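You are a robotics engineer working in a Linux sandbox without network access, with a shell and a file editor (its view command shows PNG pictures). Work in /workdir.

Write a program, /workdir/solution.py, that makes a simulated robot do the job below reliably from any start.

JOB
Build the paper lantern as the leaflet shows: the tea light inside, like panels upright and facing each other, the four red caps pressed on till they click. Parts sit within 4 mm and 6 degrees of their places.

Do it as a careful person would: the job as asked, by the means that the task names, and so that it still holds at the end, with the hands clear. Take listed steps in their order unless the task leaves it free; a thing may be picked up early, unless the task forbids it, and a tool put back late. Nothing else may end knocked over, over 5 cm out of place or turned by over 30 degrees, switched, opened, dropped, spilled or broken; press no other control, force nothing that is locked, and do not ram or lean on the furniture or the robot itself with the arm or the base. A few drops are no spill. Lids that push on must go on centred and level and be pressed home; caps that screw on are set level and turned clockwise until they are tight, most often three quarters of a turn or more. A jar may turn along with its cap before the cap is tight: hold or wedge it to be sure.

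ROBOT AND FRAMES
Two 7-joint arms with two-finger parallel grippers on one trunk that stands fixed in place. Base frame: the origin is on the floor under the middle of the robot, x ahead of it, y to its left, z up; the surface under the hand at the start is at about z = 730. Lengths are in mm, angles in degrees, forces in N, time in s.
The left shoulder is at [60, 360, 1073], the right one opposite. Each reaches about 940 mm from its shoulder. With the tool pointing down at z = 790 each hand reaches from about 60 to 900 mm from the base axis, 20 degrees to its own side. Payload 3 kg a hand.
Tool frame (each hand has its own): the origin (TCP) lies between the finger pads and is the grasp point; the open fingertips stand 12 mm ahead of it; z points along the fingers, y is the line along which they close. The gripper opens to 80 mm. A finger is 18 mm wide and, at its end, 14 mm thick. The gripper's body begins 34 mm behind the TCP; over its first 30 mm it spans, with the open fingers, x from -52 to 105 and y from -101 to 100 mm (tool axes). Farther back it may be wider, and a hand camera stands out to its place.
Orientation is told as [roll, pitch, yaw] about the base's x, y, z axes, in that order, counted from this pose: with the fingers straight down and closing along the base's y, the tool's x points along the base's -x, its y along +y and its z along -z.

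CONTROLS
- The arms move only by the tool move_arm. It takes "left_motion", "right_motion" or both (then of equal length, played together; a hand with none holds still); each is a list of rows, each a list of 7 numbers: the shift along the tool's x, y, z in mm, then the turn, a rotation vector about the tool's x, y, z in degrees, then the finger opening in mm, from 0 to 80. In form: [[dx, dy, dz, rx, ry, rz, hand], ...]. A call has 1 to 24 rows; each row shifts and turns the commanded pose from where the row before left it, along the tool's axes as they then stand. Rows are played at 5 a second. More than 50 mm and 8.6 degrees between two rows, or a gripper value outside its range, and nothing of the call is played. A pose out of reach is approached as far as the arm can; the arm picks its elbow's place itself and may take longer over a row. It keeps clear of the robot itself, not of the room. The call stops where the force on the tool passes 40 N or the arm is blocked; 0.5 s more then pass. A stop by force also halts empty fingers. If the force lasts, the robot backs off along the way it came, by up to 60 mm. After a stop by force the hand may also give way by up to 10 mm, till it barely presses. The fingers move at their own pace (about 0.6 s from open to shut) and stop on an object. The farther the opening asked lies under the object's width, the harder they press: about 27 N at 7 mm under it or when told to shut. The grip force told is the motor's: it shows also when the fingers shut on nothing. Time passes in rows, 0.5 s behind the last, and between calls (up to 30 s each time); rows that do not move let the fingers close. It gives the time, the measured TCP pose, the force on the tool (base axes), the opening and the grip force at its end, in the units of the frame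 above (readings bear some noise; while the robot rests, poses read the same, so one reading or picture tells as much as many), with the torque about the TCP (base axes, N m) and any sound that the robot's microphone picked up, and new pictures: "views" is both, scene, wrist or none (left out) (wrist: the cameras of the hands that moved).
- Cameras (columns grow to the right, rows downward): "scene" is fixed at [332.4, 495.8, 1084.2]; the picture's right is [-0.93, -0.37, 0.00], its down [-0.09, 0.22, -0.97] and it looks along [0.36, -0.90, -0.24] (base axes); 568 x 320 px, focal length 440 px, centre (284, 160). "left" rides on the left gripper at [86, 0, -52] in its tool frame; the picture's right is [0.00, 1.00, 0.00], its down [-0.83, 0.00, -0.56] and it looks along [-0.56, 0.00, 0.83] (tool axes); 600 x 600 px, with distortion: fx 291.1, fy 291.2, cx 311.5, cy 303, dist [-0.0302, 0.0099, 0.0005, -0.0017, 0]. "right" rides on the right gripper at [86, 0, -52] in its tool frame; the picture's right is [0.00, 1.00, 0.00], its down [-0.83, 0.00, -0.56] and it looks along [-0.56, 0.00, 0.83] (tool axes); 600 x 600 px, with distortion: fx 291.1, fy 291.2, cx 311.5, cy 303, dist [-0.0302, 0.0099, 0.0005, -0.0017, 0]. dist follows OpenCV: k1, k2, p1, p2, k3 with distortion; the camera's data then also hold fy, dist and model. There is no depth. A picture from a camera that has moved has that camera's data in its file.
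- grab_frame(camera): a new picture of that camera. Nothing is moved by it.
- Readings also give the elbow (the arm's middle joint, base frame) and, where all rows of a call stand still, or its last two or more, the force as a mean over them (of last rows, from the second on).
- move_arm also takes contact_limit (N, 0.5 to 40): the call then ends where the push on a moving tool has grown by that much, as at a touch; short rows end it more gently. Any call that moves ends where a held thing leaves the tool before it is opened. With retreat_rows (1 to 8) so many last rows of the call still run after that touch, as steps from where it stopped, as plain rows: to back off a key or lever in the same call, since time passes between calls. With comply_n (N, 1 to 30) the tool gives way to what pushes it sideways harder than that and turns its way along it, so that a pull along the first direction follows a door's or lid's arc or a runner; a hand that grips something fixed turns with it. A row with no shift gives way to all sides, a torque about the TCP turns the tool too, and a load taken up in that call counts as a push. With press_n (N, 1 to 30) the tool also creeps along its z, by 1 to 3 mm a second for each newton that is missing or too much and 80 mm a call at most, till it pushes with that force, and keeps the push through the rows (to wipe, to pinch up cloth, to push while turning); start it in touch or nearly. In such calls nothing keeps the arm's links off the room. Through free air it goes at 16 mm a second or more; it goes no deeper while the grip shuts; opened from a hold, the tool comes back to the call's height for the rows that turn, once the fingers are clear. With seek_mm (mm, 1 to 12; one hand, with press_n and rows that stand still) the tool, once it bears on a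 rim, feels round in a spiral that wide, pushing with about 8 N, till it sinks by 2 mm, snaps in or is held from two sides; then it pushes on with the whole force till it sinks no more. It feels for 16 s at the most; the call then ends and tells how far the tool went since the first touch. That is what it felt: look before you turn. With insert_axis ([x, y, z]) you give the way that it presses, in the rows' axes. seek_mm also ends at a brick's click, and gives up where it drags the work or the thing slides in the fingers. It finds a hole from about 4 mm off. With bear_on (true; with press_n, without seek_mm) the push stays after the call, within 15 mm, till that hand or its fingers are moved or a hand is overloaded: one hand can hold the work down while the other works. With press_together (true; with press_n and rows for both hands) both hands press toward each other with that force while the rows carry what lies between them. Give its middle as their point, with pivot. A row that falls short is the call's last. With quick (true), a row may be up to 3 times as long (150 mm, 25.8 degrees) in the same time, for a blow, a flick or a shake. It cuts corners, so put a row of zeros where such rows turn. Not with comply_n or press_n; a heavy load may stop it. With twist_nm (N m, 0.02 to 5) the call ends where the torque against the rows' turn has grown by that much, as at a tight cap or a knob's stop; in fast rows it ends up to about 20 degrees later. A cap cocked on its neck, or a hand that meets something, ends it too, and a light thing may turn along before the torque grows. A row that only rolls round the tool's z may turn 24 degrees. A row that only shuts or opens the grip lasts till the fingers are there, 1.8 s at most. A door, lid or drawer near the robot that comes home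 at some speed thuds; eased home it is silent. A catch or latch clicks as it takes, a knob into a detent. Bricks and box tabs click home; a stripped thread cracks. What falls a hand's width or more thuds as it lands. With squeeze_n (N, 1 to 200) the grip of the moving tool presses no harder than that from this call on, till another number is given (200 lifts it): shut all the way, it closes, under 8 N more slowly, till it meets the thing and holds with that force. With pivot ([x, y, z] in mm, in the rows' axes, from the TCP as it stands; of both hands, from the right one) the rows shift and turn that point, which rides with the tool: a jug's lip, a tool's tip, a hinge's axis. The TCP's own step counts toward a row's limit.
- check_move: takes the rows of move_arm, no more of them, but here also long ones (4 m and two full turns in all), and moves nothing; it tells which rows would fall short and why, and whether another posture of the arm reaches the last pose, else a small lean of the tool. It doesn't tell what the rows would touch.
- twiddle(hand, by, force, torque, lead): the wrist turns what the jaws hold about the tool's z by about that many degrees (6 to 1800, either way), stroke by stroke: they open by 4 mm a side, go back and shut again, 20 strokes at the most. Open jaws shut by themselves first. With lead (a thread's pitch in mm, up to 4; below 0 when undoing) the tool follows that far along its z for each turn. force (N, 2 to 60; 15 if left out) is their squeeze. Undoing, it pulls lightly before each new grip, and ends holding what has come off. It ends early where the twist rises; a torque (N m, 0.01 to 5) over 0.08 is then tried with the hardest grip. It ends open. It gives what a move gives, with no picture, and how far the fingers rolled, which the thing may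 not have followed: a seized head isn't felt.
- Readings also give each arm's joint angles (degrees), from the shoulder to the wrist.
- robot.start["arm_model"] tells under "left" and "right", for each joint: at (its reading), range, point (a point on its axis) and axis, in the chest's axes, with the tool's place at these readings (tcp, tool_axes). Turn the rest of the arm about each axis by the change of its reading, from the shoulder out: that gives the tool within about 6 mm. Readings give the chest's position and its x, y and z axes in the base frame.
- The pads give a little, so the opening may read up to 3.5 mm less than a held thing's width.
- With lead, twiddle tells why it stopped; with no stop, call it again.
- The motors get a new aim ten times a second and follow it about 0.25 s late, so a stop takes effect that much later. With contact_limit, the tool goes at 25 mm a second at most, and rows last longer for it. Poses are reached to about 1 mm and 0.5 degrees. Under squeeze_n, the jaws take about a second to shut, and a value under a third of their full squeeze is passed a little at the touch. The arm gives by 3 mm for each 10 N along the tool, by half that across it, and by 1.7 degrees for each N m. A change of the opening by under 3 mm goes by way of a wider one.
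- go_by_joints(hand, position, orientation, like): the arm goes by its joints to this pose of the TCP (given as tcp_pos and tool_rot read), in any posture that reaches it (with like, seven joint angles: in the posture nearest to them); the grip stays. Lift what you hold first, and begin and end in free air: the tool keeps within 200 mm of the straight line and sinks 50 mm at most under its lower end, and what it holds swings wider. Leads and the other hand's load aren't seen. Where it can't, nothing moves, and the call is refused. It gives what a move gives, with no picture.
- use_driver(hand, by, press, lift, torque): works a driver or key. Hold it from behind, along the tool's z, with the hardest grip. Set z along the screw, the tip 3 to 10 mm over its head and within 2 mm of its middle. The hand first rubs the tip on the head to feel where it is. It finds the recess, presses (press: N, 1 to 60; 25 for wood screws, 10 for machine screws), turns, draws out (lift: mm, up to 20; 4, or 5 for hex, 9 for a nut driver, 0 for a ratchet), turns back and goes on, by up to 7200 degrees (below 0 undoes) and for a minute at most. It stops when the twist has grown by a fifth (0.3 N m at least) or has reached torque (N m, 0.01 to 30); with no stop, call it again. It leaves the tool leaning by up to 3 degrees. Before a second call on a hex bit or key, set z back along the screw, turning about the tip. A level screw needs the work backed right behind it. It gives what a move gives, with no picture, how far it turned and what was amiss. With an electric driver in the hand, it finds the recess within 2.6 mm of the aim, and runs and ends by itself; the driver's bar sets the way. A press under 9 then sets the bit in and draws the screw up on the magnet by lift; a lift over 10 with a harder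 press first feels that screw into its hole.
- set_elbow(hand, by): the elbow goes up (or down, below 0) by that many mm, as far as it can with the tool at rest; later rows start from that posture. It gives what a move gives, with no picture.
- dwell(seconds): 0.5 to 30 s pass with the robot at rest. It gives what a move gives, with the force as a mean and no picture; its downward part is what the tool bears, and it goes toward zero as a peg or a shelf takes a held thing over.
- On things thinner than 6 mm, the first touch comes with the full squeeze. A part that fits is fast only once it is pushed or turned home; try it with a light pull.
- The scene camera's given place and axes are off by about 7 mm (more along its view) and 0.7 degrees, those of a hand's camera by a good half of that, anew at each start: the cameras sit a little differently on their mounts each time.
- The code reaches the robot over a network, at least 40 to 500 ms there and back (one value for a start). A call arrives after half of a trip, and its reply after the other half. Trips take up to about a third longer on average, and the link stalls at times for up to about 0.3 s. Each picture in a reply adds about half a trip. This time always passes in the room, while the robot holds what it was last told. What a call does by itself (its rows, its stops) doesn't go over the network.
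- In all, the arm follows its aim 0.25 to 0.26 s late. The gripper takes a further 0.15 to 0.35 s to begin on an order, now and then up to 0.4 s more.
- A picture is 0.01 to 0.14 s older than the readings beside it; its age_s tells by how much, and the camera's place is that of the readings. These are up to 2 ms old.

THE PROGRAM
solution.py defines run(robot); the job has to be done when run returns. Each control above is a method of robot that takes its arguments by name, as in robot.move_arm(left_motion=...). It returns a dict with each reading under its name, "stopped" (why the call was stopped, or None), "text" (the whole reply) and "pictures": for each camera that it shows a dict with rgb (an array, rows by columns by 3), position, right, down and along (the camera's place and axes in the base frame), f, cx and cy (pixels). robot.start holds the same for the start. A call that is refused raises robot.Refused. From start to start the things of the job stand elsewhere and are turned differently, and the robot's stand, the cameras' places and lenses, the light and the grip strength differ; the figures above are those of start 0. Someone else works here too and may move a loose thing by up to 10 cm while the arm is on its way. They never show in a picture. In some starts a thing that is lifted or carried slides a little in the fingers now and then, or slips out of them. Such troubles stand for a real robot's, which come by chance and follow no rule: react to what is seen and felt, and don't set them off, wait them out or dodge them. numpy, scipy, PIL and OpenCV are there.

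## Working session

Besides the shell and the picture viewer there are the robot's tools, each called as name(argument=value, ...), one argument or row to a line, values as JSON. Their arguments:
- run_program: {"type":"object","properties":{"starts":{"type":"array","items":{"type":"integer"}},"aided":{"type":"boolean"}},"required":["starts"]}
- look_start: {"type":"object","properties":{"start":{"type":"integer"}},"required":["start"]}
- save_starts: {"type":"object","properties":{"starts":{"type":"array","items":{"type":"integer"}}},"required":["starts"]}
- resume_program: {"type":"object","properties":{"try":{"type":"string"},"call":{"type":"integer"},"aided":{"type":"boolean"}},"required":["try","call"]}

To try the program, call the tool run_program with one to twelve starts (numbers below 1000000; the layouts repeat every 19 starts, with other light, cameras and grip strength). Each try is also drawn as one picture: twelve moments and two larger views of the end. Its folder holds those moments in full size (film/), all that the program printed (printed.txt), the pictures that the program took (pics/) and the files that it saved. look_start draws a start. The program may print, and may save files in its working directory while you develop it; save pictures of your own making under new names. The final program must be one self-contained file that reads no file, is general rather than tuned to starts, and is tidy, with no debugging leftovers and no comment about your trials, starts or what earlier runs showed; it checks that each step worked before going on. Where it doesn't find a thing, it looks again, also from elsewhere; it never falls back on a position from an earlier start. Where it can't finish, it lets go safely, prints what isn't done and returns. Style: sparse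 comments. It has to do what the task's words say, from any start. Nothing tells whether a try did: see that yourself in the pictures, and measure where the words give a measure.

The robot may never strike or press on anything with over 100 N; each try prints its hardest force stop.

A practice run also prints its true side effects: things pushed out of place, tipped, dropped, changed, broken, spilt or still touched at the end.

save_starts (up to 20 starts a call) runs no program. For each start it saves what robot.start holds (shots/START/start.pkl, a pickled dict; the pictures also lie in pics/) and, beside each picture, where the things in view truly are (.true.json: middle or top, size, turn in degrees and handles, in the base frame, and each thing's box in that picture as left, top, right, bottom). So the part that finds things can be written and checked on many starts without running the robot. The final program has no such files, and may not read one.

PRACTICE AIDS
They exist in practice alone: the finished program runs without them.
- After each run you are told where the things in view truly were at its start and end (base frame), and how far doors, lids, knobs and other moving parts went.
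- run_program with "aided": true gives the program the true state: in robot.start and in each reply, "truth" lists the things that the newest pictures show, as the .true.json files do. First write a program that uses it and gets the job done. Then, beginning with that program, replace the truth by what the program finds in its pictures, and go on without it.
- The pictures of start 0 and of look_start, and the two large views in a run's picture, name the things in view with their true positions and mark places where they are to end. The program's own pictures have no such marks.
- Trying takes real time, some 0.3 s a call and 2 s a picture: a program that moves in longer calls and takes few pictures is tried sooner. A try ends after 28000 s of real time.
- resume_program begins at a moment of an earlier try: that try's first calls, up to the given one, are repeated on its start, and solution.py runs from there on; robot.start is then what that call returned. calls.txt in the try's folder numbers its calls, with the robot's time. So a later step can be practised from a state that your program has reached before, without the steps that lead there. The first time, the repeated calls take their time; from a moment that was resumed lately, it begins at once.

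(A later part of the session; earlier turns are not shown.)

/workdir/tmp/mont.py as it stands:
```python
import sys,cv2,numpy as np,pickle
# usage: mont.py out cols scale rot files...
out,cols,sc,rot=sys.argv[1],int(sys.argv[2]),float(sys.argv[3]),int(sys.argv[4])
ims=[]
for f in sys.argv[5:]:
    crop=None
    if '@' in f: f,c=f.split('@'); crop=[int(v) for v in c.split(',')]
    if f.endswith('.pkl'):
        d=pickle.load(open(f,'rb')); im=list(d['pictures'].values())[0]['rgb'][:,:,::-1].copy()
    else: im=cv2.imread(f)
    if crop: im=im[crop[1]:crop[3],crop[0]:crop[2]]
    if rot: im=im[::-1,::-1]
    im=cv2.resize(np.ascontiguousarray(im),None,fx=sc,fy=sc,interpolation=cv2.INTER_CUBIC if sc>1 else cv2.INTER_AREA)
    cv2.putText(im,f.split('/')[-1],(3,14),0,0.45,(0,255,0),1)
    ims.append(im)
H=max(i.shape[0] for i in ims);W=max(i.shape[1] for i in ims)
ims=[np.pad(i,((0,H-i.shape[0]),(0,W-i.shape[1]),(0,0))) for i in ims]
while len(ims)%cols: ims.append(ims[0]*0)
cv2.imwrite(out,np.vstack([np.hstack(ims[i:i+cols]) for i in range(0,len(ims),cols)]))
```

```bash
cd /workdir; cat runs/003_start1/printed.txt | cut -c1-400;  R=runs/003_start1; python3 tmp/mont.py tmp/a.png 3 1 1 $R/{pgrip0,pgrip1,pgrip3,pside1,pside2,pside3}.pkl
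```

```text
left t 1.7 want [ 450  300 1050] got [449.8, 299.4, 1050.1] [-0.2, -0.1, 0.0] F [0.3, -1.2, 0.1] gap 79.9 0.0 None 
right t 4.2 want [ 650 -250  900] got [649.8, -249.1, 902.1] [-0.1, 0.2, 0.1] F [-0.6, 0.3, 0.9] gap 79.9 0.1 None 
zero 5.2 [649.4, -249.5, 901.6] [0.0, 0.0, 0.1] [0.2, 0.7, 1.3] None
zero 6.2 [649.5, -249.4, 901.6] [0.0, 0.0, 0.1] [-0.3, 0.4, 0.3] None
zero 7.3 [649.5, -249.4, 901.6] [0.0, 0.0, 0.1] [0.4, 0.2, -0.2] None
zero10 10.1 [649.5, -249.4, 901.6] [0.0, 0.0, 0.1] [0.4, -0.3, 0.0] None
x+.3 11.2 [649.4, -249.4, 901.6] [0.0, 0.0, 0.1] [-0.9, 0.1, -0.4] None
x+.3 12.3 [649.5, -249.4, 900.7] [0.0, 0.0, 0.0] [0.7, 0.0, -0.8] None
x+.3 13.3 [650.7, -249.4, 899.7] [0.0, 0.0, 0.0] [-0.2, 0.1, 0.5] None
x+.3 14.3 [650.7, -249.4, 899.8] [0.0, 0.0, 0.0] [0.5, -0.2, -0.3] None
x+.3 15.3 [651.8, -249.5, 899.9] [0.0, 0.0, 0.0] [-0.1, -0.1, 0.2] None
x+.3 16.4 [651.7, -249.5, 899.7] [0.0, 0.0, 0.0] [-0.5, 0.4, 0.4] None
y+.3 17.4 [651.7, -249.5, 899.7] [0.0, 0.0, 0.0] [-0.8, -0.3, -0.8] None
y+.3 18.5 [651.9, -248.5, 899.8] [0.0, 0.0, 0.0] [-0.2, 0.4, 0.5] None
y+.3 19.5 [651.9, -247.6, 900.1] [0.0, 0.0, 0.0] [-0.1, -0.2, 0.2] None
y+.3 20.6 [651.8, -247.6, 900.0] [0.0, 0.0, 0.0] [-0.1, 0.0, -0.3] None
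y+.3 21.6 [651.8, -247.6, 900.0] [0.0, 0.0, 0.0] [0.7, 0.5, 0.7] None
y+.3 22.6 [651.8, -247.6, 900.0] [0.0, 0.0, 0.0] [-0.7, -0.5, 0.2] None
rx+.2 23.7 [651.8, -247.6, 900.0] [0.0, 0.0, 0.0] [0.2, 0.1, 0.2] None
rx+.2 24.7 [651.9, -247.6, 900.1] [-0.5, 0.0, 0.0] [-0.6, 0.0, -0.9] None
rx+.2 25.7 [651.9, -247.6, 900.0] [-0.5, 0.0, 0.0] [-0.1, -0.3, -0.2] None
rx+.2 26.8 [651.9, -247.5, 900.0] [-0.5, 0.0, 0.0] [0.0, 0.2, -0.2] None
down30 27.9 [652.2, -247.3, 870.6] [-0.5, 0.0, 0.1] [-0.2, 0.8, 1.0] None
zero 28.9 [652.0, -247.5, 870.0] [-0.5, 0.0, 0.0] [0.3, -0.1, 0.2] None
up30 30.2 [653.3, -247.9, 902.2] [-0.9, 0.0, 0.0] [0.6, 0.0, -0.3] None
zero 31.2 [653.3, -248.2, 901.9] [-1.0, 0.0, 0.0] [0.4, -0.4, 0.0] None
down30 32.4 [652.5, -249.3, 869.3] [-1.0, 0.0, 0.0] [-0.1, -0.1, 0.1] None
zero 33.4 [652.6, -249.3, 869.8] [-1.0, 0.0, 0.0] [0.0, 0.3, 0.6] None
up30 34.4 [653.3, -249.8, 901.0] [-0.9, 0.0, 0.0] [0.0, 0.3, -1.1] None
zero 35.5 [653.3, -249.6, 901.0] [-1.0, 0.0, 0.0] [0.2, -0.4, -0.1] None
down30 36.6 [653.0, -249.1, 870.4] [-1.0, 0.0, 0.0] [0.2, 0.0, -0.7] None
zero 37.7 [653.0, -249.2, 870.5] [-1.0, 0.0, 0.0] [0.2, -0.4, 0.5] None
up30 38.7 [653.5, -248.8, 899.4] [-1.0, 0.0, 0.0] [0.2, 0.3, -0.2] None
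zero 39.7 [653.4, -248.7, 899.9] [-1.0, 0.0, 0.0] [-0.2, -0.2, 0.7] None
down30 40.8 [652.2, -248.5, 871.6] [-1.0, -0.1, 0.0] [-0.1, 0.7, 1.5] None
zero 41.8 [651.9, -248.3, 870.5] [-1.0, 0.0, 0.0] [-0.4, -0.3, 0.2] None
up30 42.9 [652.7, -248.5, 901.3] [-0.9, 0.0, 0.0] [0.1, 0.6, 0.7] None
zero 43.9 [652.7, -248.4, 901.2] [-1.0, 0.0, 0.0] [-0.4, -0.3, 0.0] None
down5 45.0 [651.9, -248.4, 896.4] [-1.0, 0.0, 0.0] [0.1, -0.2, 0.1] None
down5 46.0 [651.8, -248.2, 891.5] [-1.0, 0.0, 0.0] [-0.6, 0.0, -0.2] None
down5 47.0 [652.0, -248.4, 885.5] [-1.0, 0.0, 0.0] [0.3, 0.6, -0.2] None
down5 48.1 [651.6, -249.1, 879.8] [-1.0, 0.0, 0.0] [0.5, 0.2, -0.8] None
up5x1 49.9 [652.4, -247.6, 884.4] [-1.0, 0.0, 0.0] [0.5, -0.2, -0.1] None
up5x1 51.7 [651.7, -247.5, 889.7] [-1.0, 0.0, 0.0] [0.0, -0.4, -1.1] None
up5x1 53.5 [652.0, -247.6, 895.5] [-1.0, 0.0, 0.0] [-0.2, -0.3, 0.5] None
up5x1 55.5 [651.6, -247.6, 899.4] [-1.0, 0.0, 0.0] [0.2, 0.5, 0.0] None
right t 56.5 want [ 650 -250  900] got [649.6, -250.2, 900.0] [0.4, -0.1, 0.0] F [0.6, -0.2, 0.3] gap 79.9 0.0 None 
right t 57.5 want [ 650 -250  900] got [649.7, -249.8, 900.3] [-0.2, -0.1, 0.0] F [-0.3, 0.2, -0.2] gap 79.9 0.0 None 
right t 58.6 want [ 650 -250  900] got [651.0, -250.1, 900.0] [-0.1, 0.0, 0.0] F [0.3, 0.8, -0.6] gap 79.9 0.1 None 
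right t 59.6 want [ 650 -250  900] got [649.7, -250.0, 900.0] [-0.1, 0.0, 0.0] F [-0.5, 0.5, -0.6] gap 79.9 0.0 None 
right t 60.7 want [ 650 -250  900] got [650.0, -250.0, 900.1] [0.3, 0.3, 0.0] F [0.5, 0.5, 0.0] gap 79.9 0.1 None 
right t 61.7 want [ 650 -250  900] got [649.8, -250.0, 900.2] [-0.2, -0.1, 0.0] F [-0.9, -0.7, 0.7] gap 79.9 0.1 None 
{'stopped': None, 'text': 'right hand would fall short: row 1 (row 1: the arm is stretched; short by 75.0 mm and 0.0 degrees; no clear posture reaches the last pose from here)', 'right hand would fall short': 'row 1 (row 1: the arm is stretched; short by 75.0 mm and 0.0 degrees; no clear posture reaches the last pose from here)', 'truth': [{'name': 'battery tea light', 'centre': [518.0, -354.0, 75
t: 64.9
left_tcp_pos: [450.0, 298.9, 1049.4]
left_tool_rot: [0.0, 0.0, 0.1]
left_wrist_force: [-0.7, 0.0, -0.1]
left_mean force: [0.11, 0.01, 0.08]
left_wrist_torque: [0.0, 0.0, -0.01]
left_finger_gap: 79.9
left_gripper_force: 0.0
left_joint angles: [14.2, -25.5, -5.1, 148.0, -2.6, 57.5, 11.1]
left_elbow: [0.3, 380.0, 1393.7]
right_tcp_pos: [649.7, -249.6, 900.2]
right_tool_rot: [-0.2, -0.1, 0.0]
right_wrist_force: [0.8, 0.0, 0.3]
right_mean force: [0.03, 0.0, 0.03]
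right_wrist_torque: [0.01, 0.03, 0.01]
right_finger_gap: 79.9
right_gripper_force: 0.1
right_joint angles: [1.5, 21.9, 9.4, 116.2, -5.4, 42.3, 14.3]
right_elbow: [253.9, -340.2, 1338.4]
chest position: [0.0, 0.0, 1073.0]
chest axes: [[1.0, 0.0, 0.0], [0.0, 1.0, 0.0], [0.0, 0.0, 1.0]]
right t 66.7 want [ 685 -180  860] got [686.2, -178.6, 858.1] [0.2, 10.1, 0.0] F [-0.2, 0.1, 1.1] gap 79.9 0.1 None 
right t 69.7 want [ 705 -180  900] got [704.4, -180.5, 901.4] [0.2, -0.1, -45.0] F [0.1, 0.5, 0.2] gap 79.9 0.1 None 
right t 73.8 want [ 705 -200  920] got [704.7, -200.3, 920.9] [-0.2, 0.3, 45.1] F [0.4, 0.0, -0.5] gap 79.9 0.1 None 
right t 76.8 want [ 705 -210  930] got [705.3, -210.8, 930.3] [-0.2, 0.1, 89.6] F [0.1, 0.3, 0.0] gap 79.9 0.1 None 
right t 81.0 want [ 735 -210  930] got [734.9, -210.0, 930.7] [0.3, 25.1, 0.5] F [-1.1, -0.6, -0.4] gap 79.9 0.1 None 
right t 83.8 want [ 645 -210  830] got [645.1, -209.9, 829.4] [0.1, -9.9, -0.1] F [-0.3, -0.1, 0.8] gap 79.9 0.1 None 
right t 86.1 want [ 597 -100  950] got [596.3, -100.1, 947.1] [0.0, -0.1, 0.1] F [0.2, -0.3, -1.0] gap 79.9 0.0 None 
right t 87.3 want [597 -35 950] got [599.1, -33.5, 952.8] [-0.2, 0.1, 0.1] F [0.4, -0.7, 0.0] gap 39.8 0.1 None 
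right t 88.8 want [597 -35 860] got [594.2, -36.2, 858.8] [-0.1, 0.1, 0.1] F [1.0, -0.9, -0.1] gap 39.8 0.0 None 
right t 90.0 want [597 -35 860] got [597.5, -35.0, 860.0] [0.2, 0.1, -0.3] F [0.9, -0.9, -0.5] gap 39.8 0.1 None 
right t 92.5 want [597 -35 860] got [596.4, -35.1, 860.1] [0.2, -0.1, 0.2] F [0.4, 1.1, -0.5] gap 19.6 44.2 None 
right t 95.5 want [597 -35 900] got [597.5, -34.5, 900.4] [-0.3, 0.0, -0.2] F [0.0, 0.5, 0.2] gap 19.6 44.3 None 
right t 97.6 want [ 480  -35 1000] got [481.2, -37.1, 999.8] [0.0, 0.1, 0.2] F [0.3, -0.4, -0.5] gap 19.6 43.8 None 
left t 101.4 want [480 150 960] got [478.2, 150.8, 958.2] [-0.1, 0.3, -90.3] F [-0.4, -1.2, 0.7] gap 79.9 0.0 None 
left t 105.7 want [480  60 880] got [481.3, 59.2, 881.6] [0.1, -40.4, -89.8] F [0.3, -0.7, 0.7] gap 79.9 0.2 None 
left t 107.4 want [480  50 850] got [479.4, 48.6, 849.9] [0.0, -54.8, -90.0] F [-0.4, -0.1, -0.1] gap 79.9 0.2 None 
right t 109.7 want [ 480  -35 1000] got [480.0, -33.6, 999.8] [0.0, 0.1, 39.6] F [0.3, -0.2, -0.7] gap 19.6 43.4 None 
left t 112.7 want [ 480  200 1000] got [480.0, 199.3, 1001.1] [0.1, -0.1, -90.0] F [-0.2, 0.0, 0.3] gap 79.9 0.1 None 
right t 114.9 want [597 -35 900] got [598.2, -35.2, 901.4] [0.1, -0.2, -0.3] F [-0.1, 1.2, -0.2] gap 19.6 44.2 None 
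right t 115.9 want [597 -35 900] got [597.2, -35.0, 900.5] [0.1, -0.1, 0.2] F [-0.3, -0.1, 0.4] gap 19.6 44.1 None 
right t 121.0 want [597 -35 860] got [596.3, -35.4, 860.3] [0.1, -0.2, -0.3] F [1.7, 0.2, 1.4] gap 19.6 44.3 None 
t: 121.0
left_tcp_pos: [480.0, 199.2, 1001.1]
left_tool_rot: [0.1, 0.1, -90.2]
left_wrist_force: [0.8, -1.2, 0.0]
left_wrist_torque: [0.0, -0.01, 0.03]
left_finger_gap: 79.9
left_gripper_force: 0.0
left_joint angles: [-47.1, -28.2, 66.3, 141.0, 31.6, 55.4, -92.9]
left_elbow: [34.2, 221.9, 1367.6]
right_tcp_pos: [596.3, -35.4, 860.3]
right_tool_rot: [0.1, -0.2, -0.3]
right_wrist_force: [1.7, 0.2, 1.4]
right_wrist_torque: [0.0, -0.14, 0.0]
right_finger_gap: 19.6
right_gripper_force: 44.3
right_joint angles: [23.5, 29.8, 8.0, 110.3, -6.2, 40.1, 35.5]
right_elbow: [265.8, -257.4, 1305.8]
right joints allow a turn about the tool's z of: [120.0, -270.0]
chest position: [0.1, 0.1, 1073.1]
chest axes: [[1.0, 0.0, 0.0], [0.0, 1.0, 0.0], [0.0, 0.0, 1.0]]
```

View /workdir/tmp/a.png

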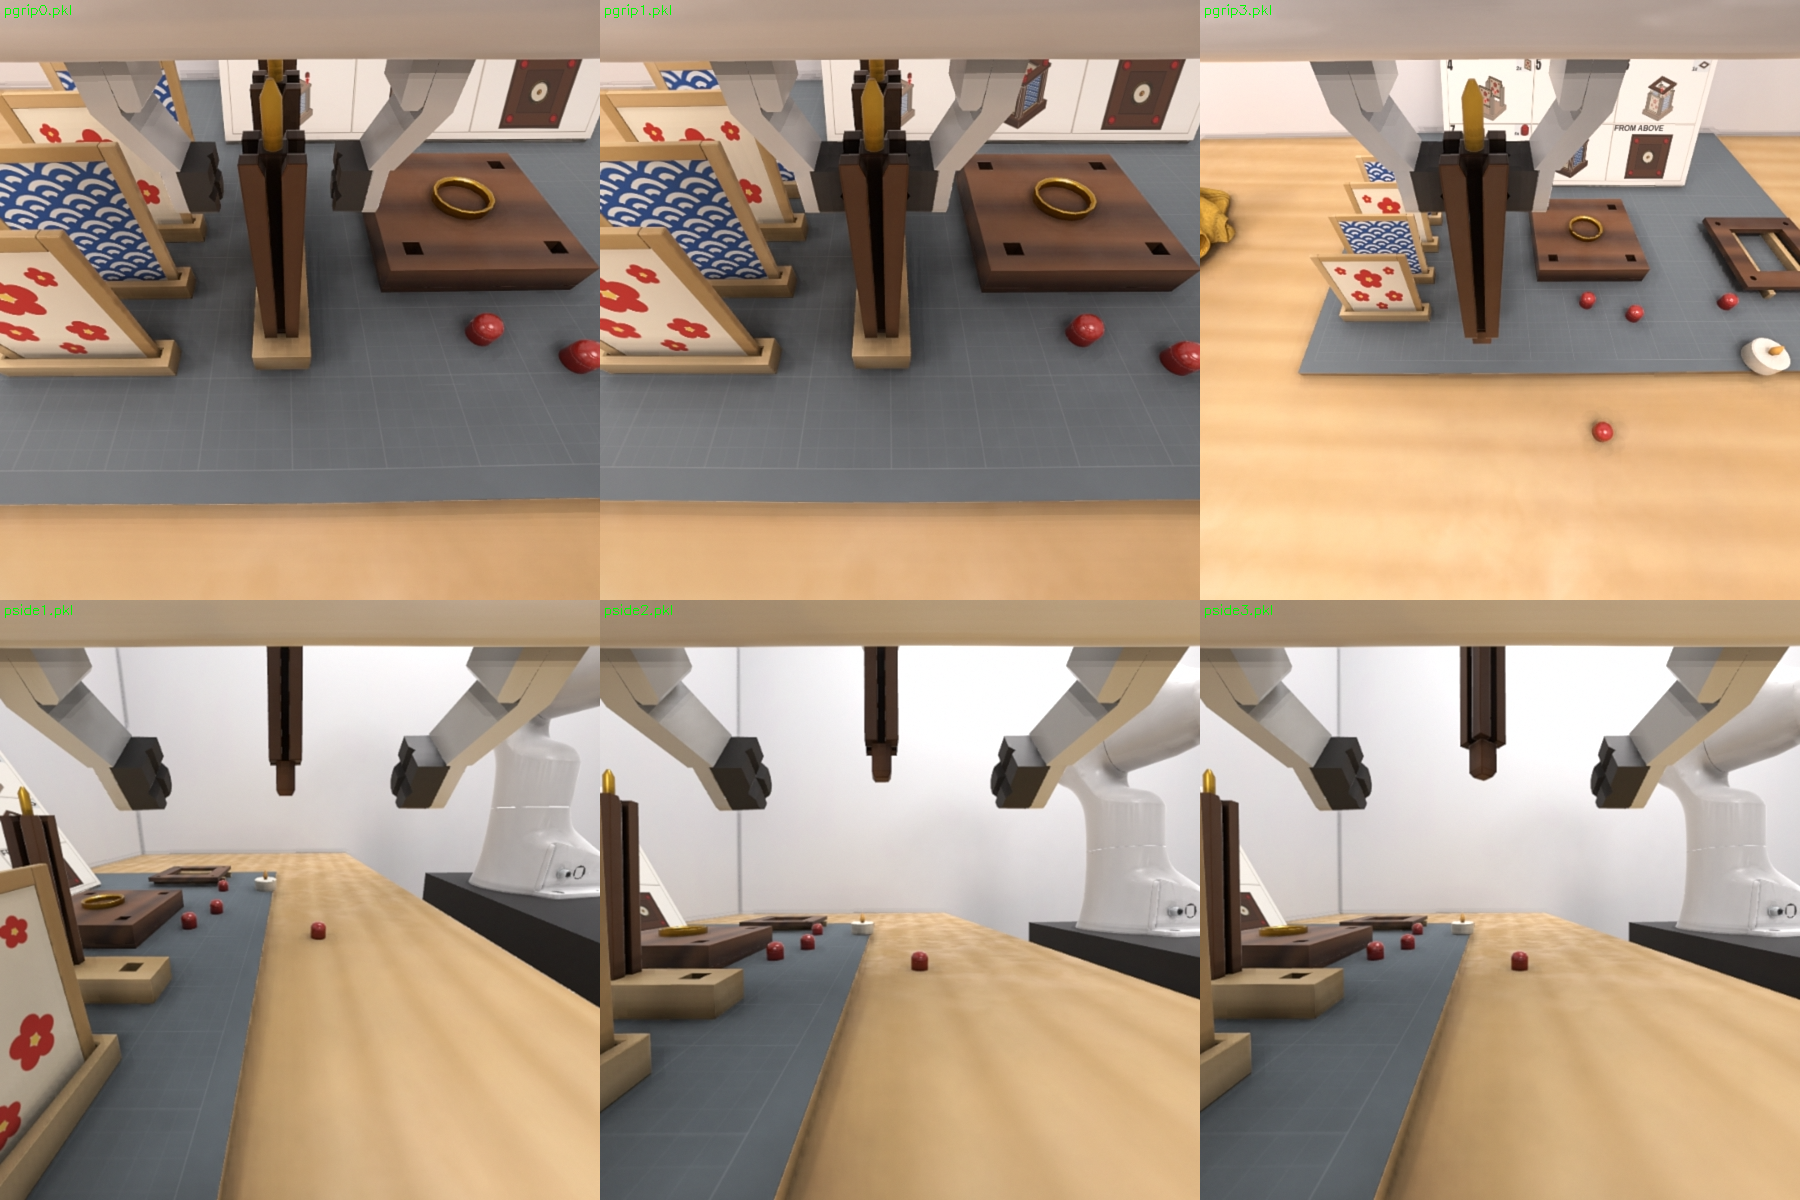

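```bash
cd /workdir; cat > tmp/geo.py <<'E'
import numpy as np, cv2, pickle
from scipy.spatial.transform import Rotation as Rot
from scipy.optimize import least_squares
from scipy.ndimage import map_coordinates
def load(f):
    d=pickle.load(open(f,'rb')); return list(d['pictures'].values())[0]
def cam(p,off):
    A=np.array([p['right'],p['down'],p['along']],float).T
    u,_,v=np.linalg.svd(A);A=u@v
    return np.array(p['position'])+A@off[:3], A@Rot.from_rotvec(off[3:],degrees=True).as_matrix()
def proj(p,off,P):
    c,A=cam(p,off); q=(np.asarray(P,float)-c)@A
    x=q[...,0]/q[...,2];y=q[...,1]/q[...,2]
    k1,k2,p1,p2,k3=p.get('dist',np.zeros(5)); r2=x*x+y*y; g=1+k1*r2+k2*r2**2+k3*r2**3
    return np.stack([p['f']*(x*g+2*p1*x*y+p2*(r2+2*x*x))+p['cx'],p.get('fy',p['f'])*(y*g+p1*(r2+2*y*y)+2*p2*x*y)+p['cy']],-1)
def ray(p,off,uv):
    c,A=cam(p,off)
    K=np.array([[p['f'],0,p['cx']],[0,p.get('fy',p['f']),p['cy']],[0,0,1]])
    n=cv2.undistortPoints(np.array(uv,float).reshape(-1,1,2),K,np.array(p.get('dist',np.zeros(5)),float)).reshape(-1,2)
    return c,np.c_[n,np.ones(len(n))]@A.T
def onplane(p,off,uv,ax,val):
    c,d=ray(p,off,uv); return c+d*((val-c[ax])/d[:,ax])[:,None]
def ortho(p,off,o,u,v,ur,vr,res):
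    a=np.arange(ur[0],ur[1],res);b=np.arange(vr[0],vr[1],res)
    P=np.array(o,float)+a[None,:,None]*np.array(u,float)+b[:,None,None]*np.array(v,float)
    uv=proj(p,off,P).astype(np.float32)
    im=cv2.remap(p['rgb'][:,:,::-1].copy(),uv[...,0],uv[...,1],cv2.INTER_CUBIC)
    return im
def ticks(im,ur,vr,res,st=5):
    im=im.copy()
    for a in range(int(np.ceil(ur[0]/st))*st,int(ur[1]),st):
        x=int(round((a-ur[0])/res)); ov=im.copy(); cv2.line(ov,(x,0),(x,im.shape[0]),(0,255,0),1); im=cv2.addWeighted(ov,.25,im,.75,0); cv2.putText(im,str(a),(x+1,10),0,.33,(0,255,255),1)
    for a in range(int(np.ceil(vr[0]/st))*st,int(vr[1]),st):
        y=int(round((a-vr[0])/res)); ov=im.copy(); cv2.line(ov,(0,y),(im.shape[1],y),(0,255,0),1); im=cv2.addWeighted(ov,.25,im,.75,0); cv2.putText(im,str(a),(1,y-1),0,.33,(0,255,255),1)
    return im
E
cat > tmp/cal1.py <<'E'
import sys; sys.path.insert(0,'tmp')
from geo import *
fs=['runs/002_start1/%s.pkl'%n for n in['over1','base1','base2']]+['runs/003_start1/cal%d.pkl'%k for k in range(6)]
ps=[load(f) for f in fs]
def model(x):
    bx,by,bz,yaw,pitch,hw,W=x[6:13]
    segs=[]
    for sx in(-1,1):
        for sy in(-1,1):
            for d in[(1,0),(0,1),(-1,0),(0,-1)]:
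                d=np.array(d);t=np.array([-d[1],d[0]])
                for s in(-.6,-.3,0,.3,.6): segs.append([*(np.array([sx,sy])*pitch+d*hw+t*s*hw),*d,0])
    for d in[(1,0),(0,1),(-1,0),(0,-1)]:
        d=np.array(d);t=np.array([-d[1],d[0]])
        for s in np.linspace(-.9,.9,15): segs.append([*(d*W+t*s*W),*d,1])
    S=np.array(segs);R=Rot.from_euler('z',yaw,degrees=True).as_matrix()
    P=np.c_[S[:,:2],np.zeros(len(S))]@R.T+[bx,by,bz]; N=np.c_[S[:,2:4],np.zeros(len(S))]@R.T
    return P,N,S[:,4]
x=np.array([0,0,0,0,0,0,705,-180,767,0,52,6,72,0,0.])
def pr(p,x,P): return proj(p,x[:6],P)
for it,rad in enumerate([12,8,5,3,2,2,2]):
    obs=[]
    P,N,K=model(x)
    for p in ps:
        uv=pr(p,x,P); T=np.cross(N,[0,0,1]); t=pr(p,x,P+T*.5)-uv; n=np.c_[t[:,1],-t[:,0]]; n/=np.linalg.norm(n,axis=1)[:,None]
        n*=np.sign(((pr(p,x,P+N*.5)-uv)*n).sum(1))[:,None]
        s=np.arange(-rad-1,rad+1.01,.25)
        q=uv[:,None]+n[:,None]*s[None,:,None]
        rgb=p['rgb'].astype(float)
        g=map_coordinates(rgb[...,0],[q[...,1],q[...,0]],order=1); g2=map_coordinates(rgb[...,2]-rgb[...,0],[q[...,1],q[...,0]],order=1)
        g=np.where(K[:,None]==0,g,g2)
        from scipy.ndimage import gaussian_filter1d
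        d=gaussian_filter1d(g,3,axis=1,order=1)[:,4:-4]*4; i=d.argmax(1); v=d.max(1)
        c,_=cam(p,x[:6]); back=((P-c)*N).sum(1)>0
        ok=(v>6)&(i>0)&(i<d.shape[1]-1)&(uv[:,1]<530)&(uv.min(1)>5)&(uv[:,0]<595)&((K==0)|back)
        i=np.clip(i,1,d.shape[1]-2);r=np.arange(len(i)); sub=.5*(d[r,i-1]-d[r,i+1])/(d[r,i-1]-2*d[r,i]+d[r,i+1]-1e-9)
        e=uv+n*(s[4:-4][i]+sub*.25)[:,None]
        obs.append((ok,e,n))
    def res(x,split=False):
        P,N,K=model(x)
        r=[((pr(p,x,P)-e)*n).sum(1)[ok] for p,(ok,e,n) in zip(ps,obs)]
        if split: return r
        return np.r_[np.concatenate(r),x[13:]*1e-3,(x[10:13]-[52,6,72])*(30 if it<3 else 0)]
    o=least_squares(res,x,loss='soft_l1' if it<3 else 'cauchy',f_scale=.5);x=o.x
    print(it,x.round(2),[ (len(r),round(float(np.median(abs(r))),2)) for r in res(x,True)])
np.save('tmp/off1.npy',x[:6])
ims=[ticks(ortho(p,x[:6],x[6:9],[0,-1,0],[-1,0,0],(-80,80),(-80,80),.3),(-80,80),(-80,80),.3,20) for p in ps[2:8]]
cv2.imwrite('tmp/a.png',np.vstack([np.hstack(ims[:3]),np.hstack(ims[3:])]))
E
python3 tmp/cal1.py
```

```text
0 [-3.0600e+00  9.4000e-01 -4.5600e+00 -1.6000e-01 -2.5000e-01  2.1000e-01
  7.0516e+02 -1.7906e+02  7.6550e+02  5.0000e-02  5.2010e+01  6.1300e+00
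  7.1990e+01  0.0000e+00  0.0000e+00] [(110, 0.1), (112, 0.13), (110, 0.1), (103, 0.16), (126, 0.14), (115, 0.1), (115, 0.12), (128, 0.11), (100, 0.2)]
1 [-3.1100e+00  8.5000e-01 -4.5100e+00 -1.7000e-01 -2.5000e-01  2.6000e-01
  7.0516e+02 -1.7904e+02  7.6537e+02  2.0000e-02  5.2020e+01  6.1500e+00
  7.1990e+01  0.0000e+00  0.0000e+00] [(125, 0.08), (125, 0.14), (125, 0.1), (125, 0.13), (140, 0.1), (125, 0.12), (125, 0.11), (140, 0.09), (119, 0.16)]
2 [-3.1200e+00  8.4000e-01 -4.5200e+00 -1.7000e-01 -2.5000e-01  2.6000e-01
  7.0516e+02 -1.7904e+02  7.6537e+02  2.0000e-02  5.2020e+01  6.1500e+00
  7.1990e+01  0.0000e+00  0.0000e+00] [(125, 0.08), (125, 0.14), (125, 0.11), (125, 0.13), (140, 0.11), (125, 0.13), (125, 0.12), (140, 0.1), (119, 0.16)]
3 [-3.1000e+00  8.2000e-01 -4.5400e+00 -1.8000e-01 -2.5000e-01  2.6000e-01
  7.0515e+02 -1.7904e+02  7.6538e+02  2.0000e-02  5.2040e+01  6.1600e+00
  7.1980e+01  0.0000e+00  0.0000e+00] [(125, 0.08), (125, 0.15), (125, 0.11), (125, 0.13), (140, 0.11), (125, 0.13), (125, 0.12), (140, 0.09), (116, 0.15)]
4 [-3.1000e+00  8.2000e-01 -4.5400e+00 -1.8000e-01 -2.5000e-01  2.6000e-01
  7.0515e+02 -1.7904e+02  7.6538e+02  2.0000e-02  5.2040e+01  6.1700e+00
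  7.1980e+01  0.0000e+00  0.0000e+00] [(125, 0.08), (125, 0.15), (125, 0.11), (125, 0.13), (140, 0.11), (125, 0.13), (125, 0.12), (140, 0.09), (115, 0.15)]
5 [-3.1000e+00  8.2000e-01 -4.5400e+00 -1.8000e-01 -2.5000e-01  2.6000e-01
  7.0515e+02 -1.7904e+02  7.6538e+02  2.0000e-02  5.2040e+01  6.1700e+00
  7.1980e+01  0.0000e+00  0.0000e+00] [(125, 0.08), (125, 0.15), (125, 0.11), (125, 0.13), (140, 0.11), (125, 0.13), (125, 0.12), (140, 0.09), (115, 0.15)]
6 [-3.1000e+00  8.2000e-01 -4.5400e+00 -1.8000e-01 -2.5000e-01  2.6000e-01
  7.0515e+02 -1.7904e+02  7.6538e+02  2.0000e-02  5.2040e+01  6.1700e+00
  7.1980e+01  0.0000e+00  0.0000e+00] [(125, 0.08), (125, 0.15), (125, 0.11), (125, 0.13), (140, 0.11), (125, 0.13), (125, 0.12), (140, 0.09), (115, 0.15)]
```

View /workdir/tmp/a.png

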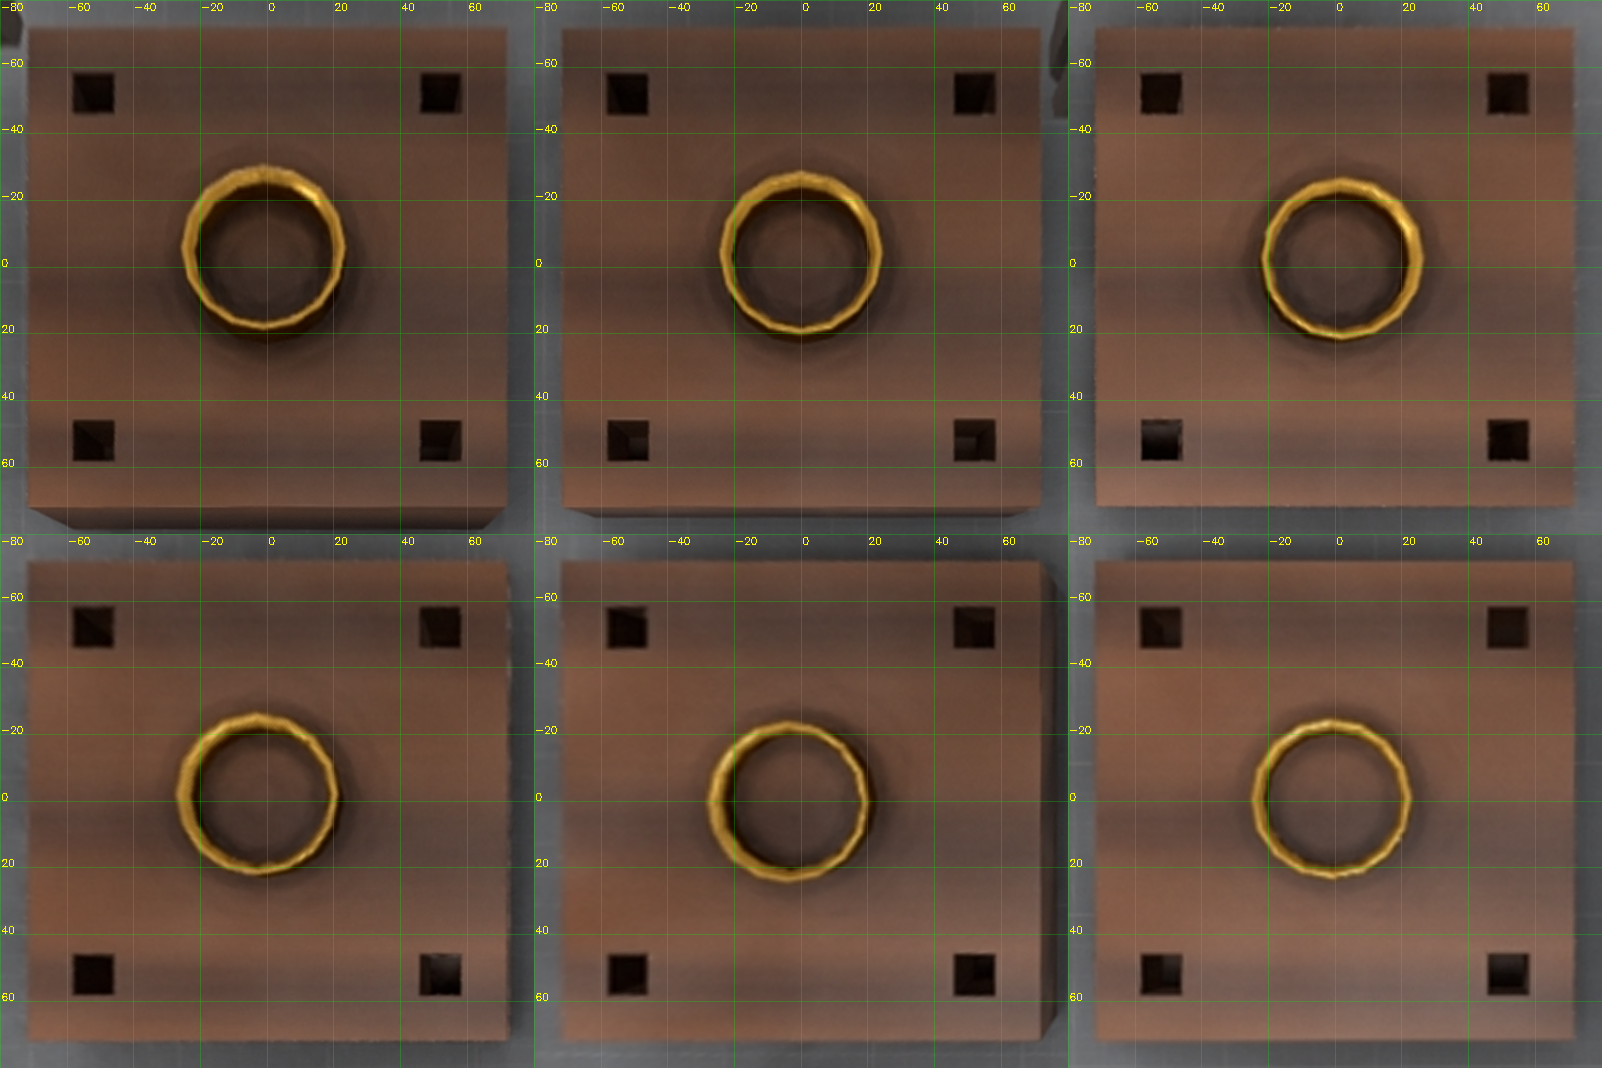

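```bash
cd /workdir; cat > tmp/m2.py <<'E'
import sys; sys.path.insert(0,'tmp')
from geo import *
off=np.load('tmp/off1.npy')
def v(f,o,u,w,ur,vr,res,st=5,gain=1.):
    im=ortho(load(f),off,o,u,w,ur,vr,res); im=(255*(im/255.)**gain).astype(np.uint8)
    return ticks(im,ur,vr,res,st)
a=v('runs/002_start1/frame1.pkl',[675,-439,759],[0,-1,0],[-1,0,0],(-80,80),(-80,80),.2,10,.7)
b=v('runs/003_start1/pgrip0.pkl',[587,-34,0],[0,-1,0],[0,0,-1],(-20,20),(-895,-735),.2,5,.7)
c=v('runs/003_start1/pgrip0.pkl',[597,-34,0],[0,-1,0],[0,0,-1],(-30,30),(-895,-835),.075,5,.7)
cv2.imwrite('tmp/a.png',np.hstack([a,b,c]))
E
python3 tmp/m2.py
```

```text
(no output)
```

View /workdir/tmp/a.png

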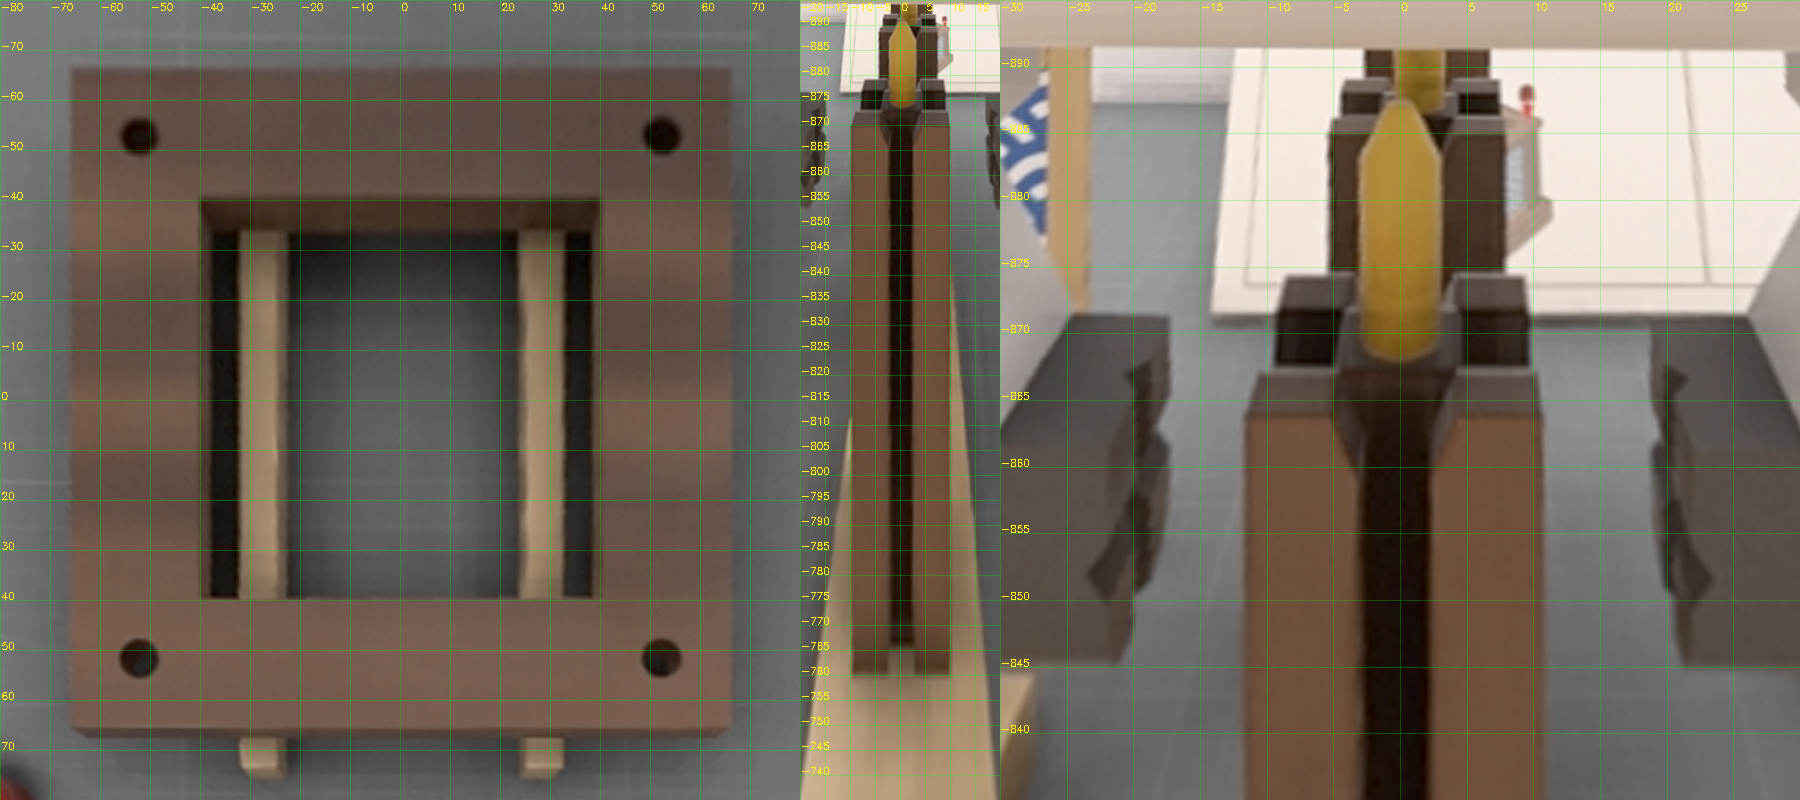

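```bash
cd /workdir; cat > tmp/lib1.py <<'E'
import numpy as np, pickle, math
from scipy.spatial.transform import Rotation as Rot
R0=np.diag([-1.,1.,-1.])
def rpy(r,p,y): return Rot.from_euler('xyz',[r,p,y],degrees=True).as_matrix()@R0
def ori(yaw,tilt=0): return rpy(0,0,yaw)@Rot.from_euler('y',tilt,degrees=True).as_matrix()
class B:
    def __init__(s,robot):
        s.r=robot; s.last=robot.start; s.n=0
        s.g={h:min(80,s.last[h+'_finger_gap']) for h in('left','right')}
        s.cmd={h:s.pose(h) for h in s.g}
    def pose(s,h):
        return np.array(s.last[h+'_tcp_pos']),rpy(*s.last[h+'_tool_rot'])
    def rows(s,h,p,R,g,step=40,ang=8):
        p0,Ra=s.cmd[h]; p=np.array(p,float)
        rv=Rot.from_matrix(Ra.T@R).as_rotvec(degrees=True)
        n=max(1,int(math.ceil(max(np.linalg.norm(p-p0)/step,np.linalg.norm(rv)/ang))))
        out=[];Rc=Ra
        for i in range(n):
            out.append([*(Rc.T@((p-p0)/n)),*(rv/n),g]); Rc=Rc@Rot.from_rotvec(rv/n,degrees=True).as_matrix()
        return [[float(v) for v in r] for r in out]
    def go(s,h,p=None,R=None,g=None,step=40,hold=1,tag='',**kw):
        if g is not None: s.g[h]=g
        if p is None: p=s.cmd[h][0]
        if R is None: R=s.cmd[h][1]
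        rows=s.rows(h,p,R,s.g[h],step)+[[0,0,0,0,0,0,s.g[h]]]*hold
        while rows:
            s.last=s.r.move_arm(**{h+'_motion':rows[:24]},**kw); rows=rows[24:]; s.n+=1
            if s.last['stopped']: break
        L=s.last
        s.cmd[h]=s.pose(h) if L['stopped'] or 'press_n' in kw else (np.array(p,float),R)
        er=Rot.from_matrix(s.pose(h)[1]@R.T).as_rotvec(degrees=True)
        extra={k:v for k,v in L.items() if k not in('text','truth','pictures','stopped','t') and not k.startswith(('left','right','chest'))}
        print(s.n,tag,h[0],L['t'],np.round(p,1),'err',np.round(s.pose(h)[0]-p,1),er.round(1),'F',L[h+'_wrist_force'],'gap',L[h+'_finger_gap'],L['stopped'] or '',extra or '')
        return L
    def snap(s,h,name):
        d=s.r.grab_frame(camera=h); s.n+=1
        d['state']={k:v for k,v in s.last.items() if k not in('pictures',)}
        pickle.dump(d,open(name+'.pkl','wb'))
        return d
E
cat tmp/lib1.py > solution.py; cat >> solution.py <<'E'
def run(robot):
    b=B(robot); h='right'
    O=np.array([705.15,-179.04,765.4]); V=lambda *a:np.array(a,float)
    b.go('left',[450,300,1050],ori(0))
    b.go(h,[518,-353,830],ori(0)); b.snap(h,'tea0')
    b.go(h,[518,-353,753],g=60); b.go(h,g=0,hold=4); b.snap(h,'tea1')
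    b.go(h,[518,-353,830]); b.snap(h,'tea2')
    b.go(h,O+V(0,0,50)); b.go(h,O+V(0,0,25)); b.snap(h,'tea3')
    b.go(h,O+V(0,0,10),step=2,contact_limit=6,tag='tea in'); b.snap(h,'tea4')
    b.go(h,g=55,hold=3); b.go(h,O+V(0,0,190));b.snap(h,'tea5')
    for k,(sx,sy) in enumerate([(1,-1),(1,1),(-1,-1),(-1,1)]):
        P=O+V(-108+52*k,145,0); R=ori(0)
        b.go(h,P+V(0,0,170),R,g=40); b.snap(h,'post%d_0'%k)
        b.go(h,P+V(0,0,92)); b.go(h,g=0,hold=4); b.snap(h,'post%d_1'%k)
        b.go(h,P+V(0,0,122),step=6); b.go(h,P+V(0,0,255)); b.snap(h,'post%d_2'%k)
        H=O+V(52*sx,52*sy,0)
        b.go(h,H+V(0,0,255)); b.go(h,H+V(0,0,124)); b.snap(h,'post%d_3'%k)
        b.go(h,H+V(0,0,95),step=2,contact_limit=8,tag='post in'); b.snap(h,'post%d_4'%k)
        b.go(h,g=40,hold=3); b.go(h,H+V(0,0,170)); b.snap(h,'post%d_5'%k)
    for k,(slot,d,yaw) in enumerate([(0,(1,0),90),(2,(-1,0),90),(1,(0,-1),0),(3,(0,1),0)]):
        P=O+V(-125+58*slot,265,0)
        if slot==3:
            b.go(h,[500,-300,1050],ori(0))
            b.go('left',P+V(0,0,160),ori(-90),g=30); b.snap('left','relay0')
            b.go('left',P+V(0,0,73)); b.go('left',g=0,hold=4); b.snap('left','relay1')
            b.go('left',P+V(0,0,100),step=6); P=P-V(116,0,0); b.go('left',P+V(0,0,100));b.snap('left','relay2')
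            b.go('left',P+V(0,0,70),step=2,contact_limit=6,tag='relay in')
            b.go('left',g=30,hold=3); b.go('left',P+V(0,0,160)); b.go('left',[450,300,1050],ori(0))
        b.go(h,P+V(0,0,170),ori(90),g=30); b.snap(h,'pan%d_0'%k)
        b.go(h,P+V(0,0,73)); b.go(h,g=0,hold=4); b.snap(h,'pan%d_1'%k)
        b.go(h,P+V(0,0,103),step=6); b.go(h,P+V(0,0,245)); b.snap(h,'pan%d_2'%k)
        H=O+V(52*d[0],52*d[1],0)
        b.go(h,H+V(0,0,245),ori(yaw)); b.go(h,H+V(0,0,215)); b.snap(h,'pan%d_3'%k)
        b.go(h,H+V(0,0,190),step=2,contact_limit=6,tag='pan start')
        b.go(h,H+V(0,0,96),step=5,contact_limit=6,tag='pan in'); b.snap(h,'pan%d_4'%k)
        b.go(h,g=25,hold=3); b.go(h,H+V(0,0,190)); b.snap(h,'pan%d_5'%k)
    F=V(675.4,-438.6,759.4)
    b.go(h,F+V(0,53,190),ori(0),g=45); b.go(h,F+V(0,53,80)); b.snap(h,'fr0')
    b.go(h,F+V(0,53,4.5),step=15); b.go(h,g=0,hold=4); b.snap(h,'fr1')
    b.go(h,F+V(0,53,170)); b.snap(h,'fr2')
    b.go(h,O+V(0,53,165)); b.go(h,O+V(0,53,145)); b.snap(h,'fr3')
    b.go(h,O+V(0,53,119),step=2,contact_limit=8,tag='frame on'); b.snap(h,'fr4')
    b.go(h,g=45,hold=3); b.go(h,O+V(0,53,200)); b.snap(h,'fr5')
    for k,(c,(sx,sy)) in enumerate(zip([(594,-348,739.4),(577,-222,739.4),(443,-155,730.4),(597,-167,739.4)],[(1,-1),(1,1),(-1,-1),(-1,1)])):
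        C=V(*c); R=ori(0,-15 if k in(1,3) else 0)
        print(R[:,2])
        if R[0,2]<0: R=ori(0,15)
        b.go(h,C+V(-20,0,220),R,g=40); b.go(h,C+V(-10,0,60)); b.snap(h,'cap%d_0'%k)
        b.go(h,C+V(0,0,15),step=15); b.go(h,g=0,hold=4); b.snap(h,'cap%d_1'%k)
        b.go(h,C+V(-20,0,200)); b.snap(h,'cap%d_2'%k)
        H=O+V(52*sx,52*sy,118)
        b.go(h,H+V(0,0,60)); b.go(h,H+V(0,0,29)); b.snap(h,'cap%d_3'%k)
        b.go(h,H+V(0,0,12),step=1.5,contact_limit=8,tag='cap on'); b.snap(h,'cap%d_4'%k)
        b.go(h,H+V(0,0,7),step=1.5,contact_limit=25,tag='cap press'); print(b.last['text'][-300:]);b.snap(h,'cap%d_5'%k)
        b.go(h,g=40,hold=3); b.go(h,H+V(0,0,80)); b.snap(h,'cap%d_6'%k)
    b.go(h,O+V(-60,0,230),ori(0),g=80); b.snap(h,'end0')
    b.go(h,O+V(-160,0,150),ori(0),g=80); b.snap(h,'end1')
E
```

```text
(no output)
```

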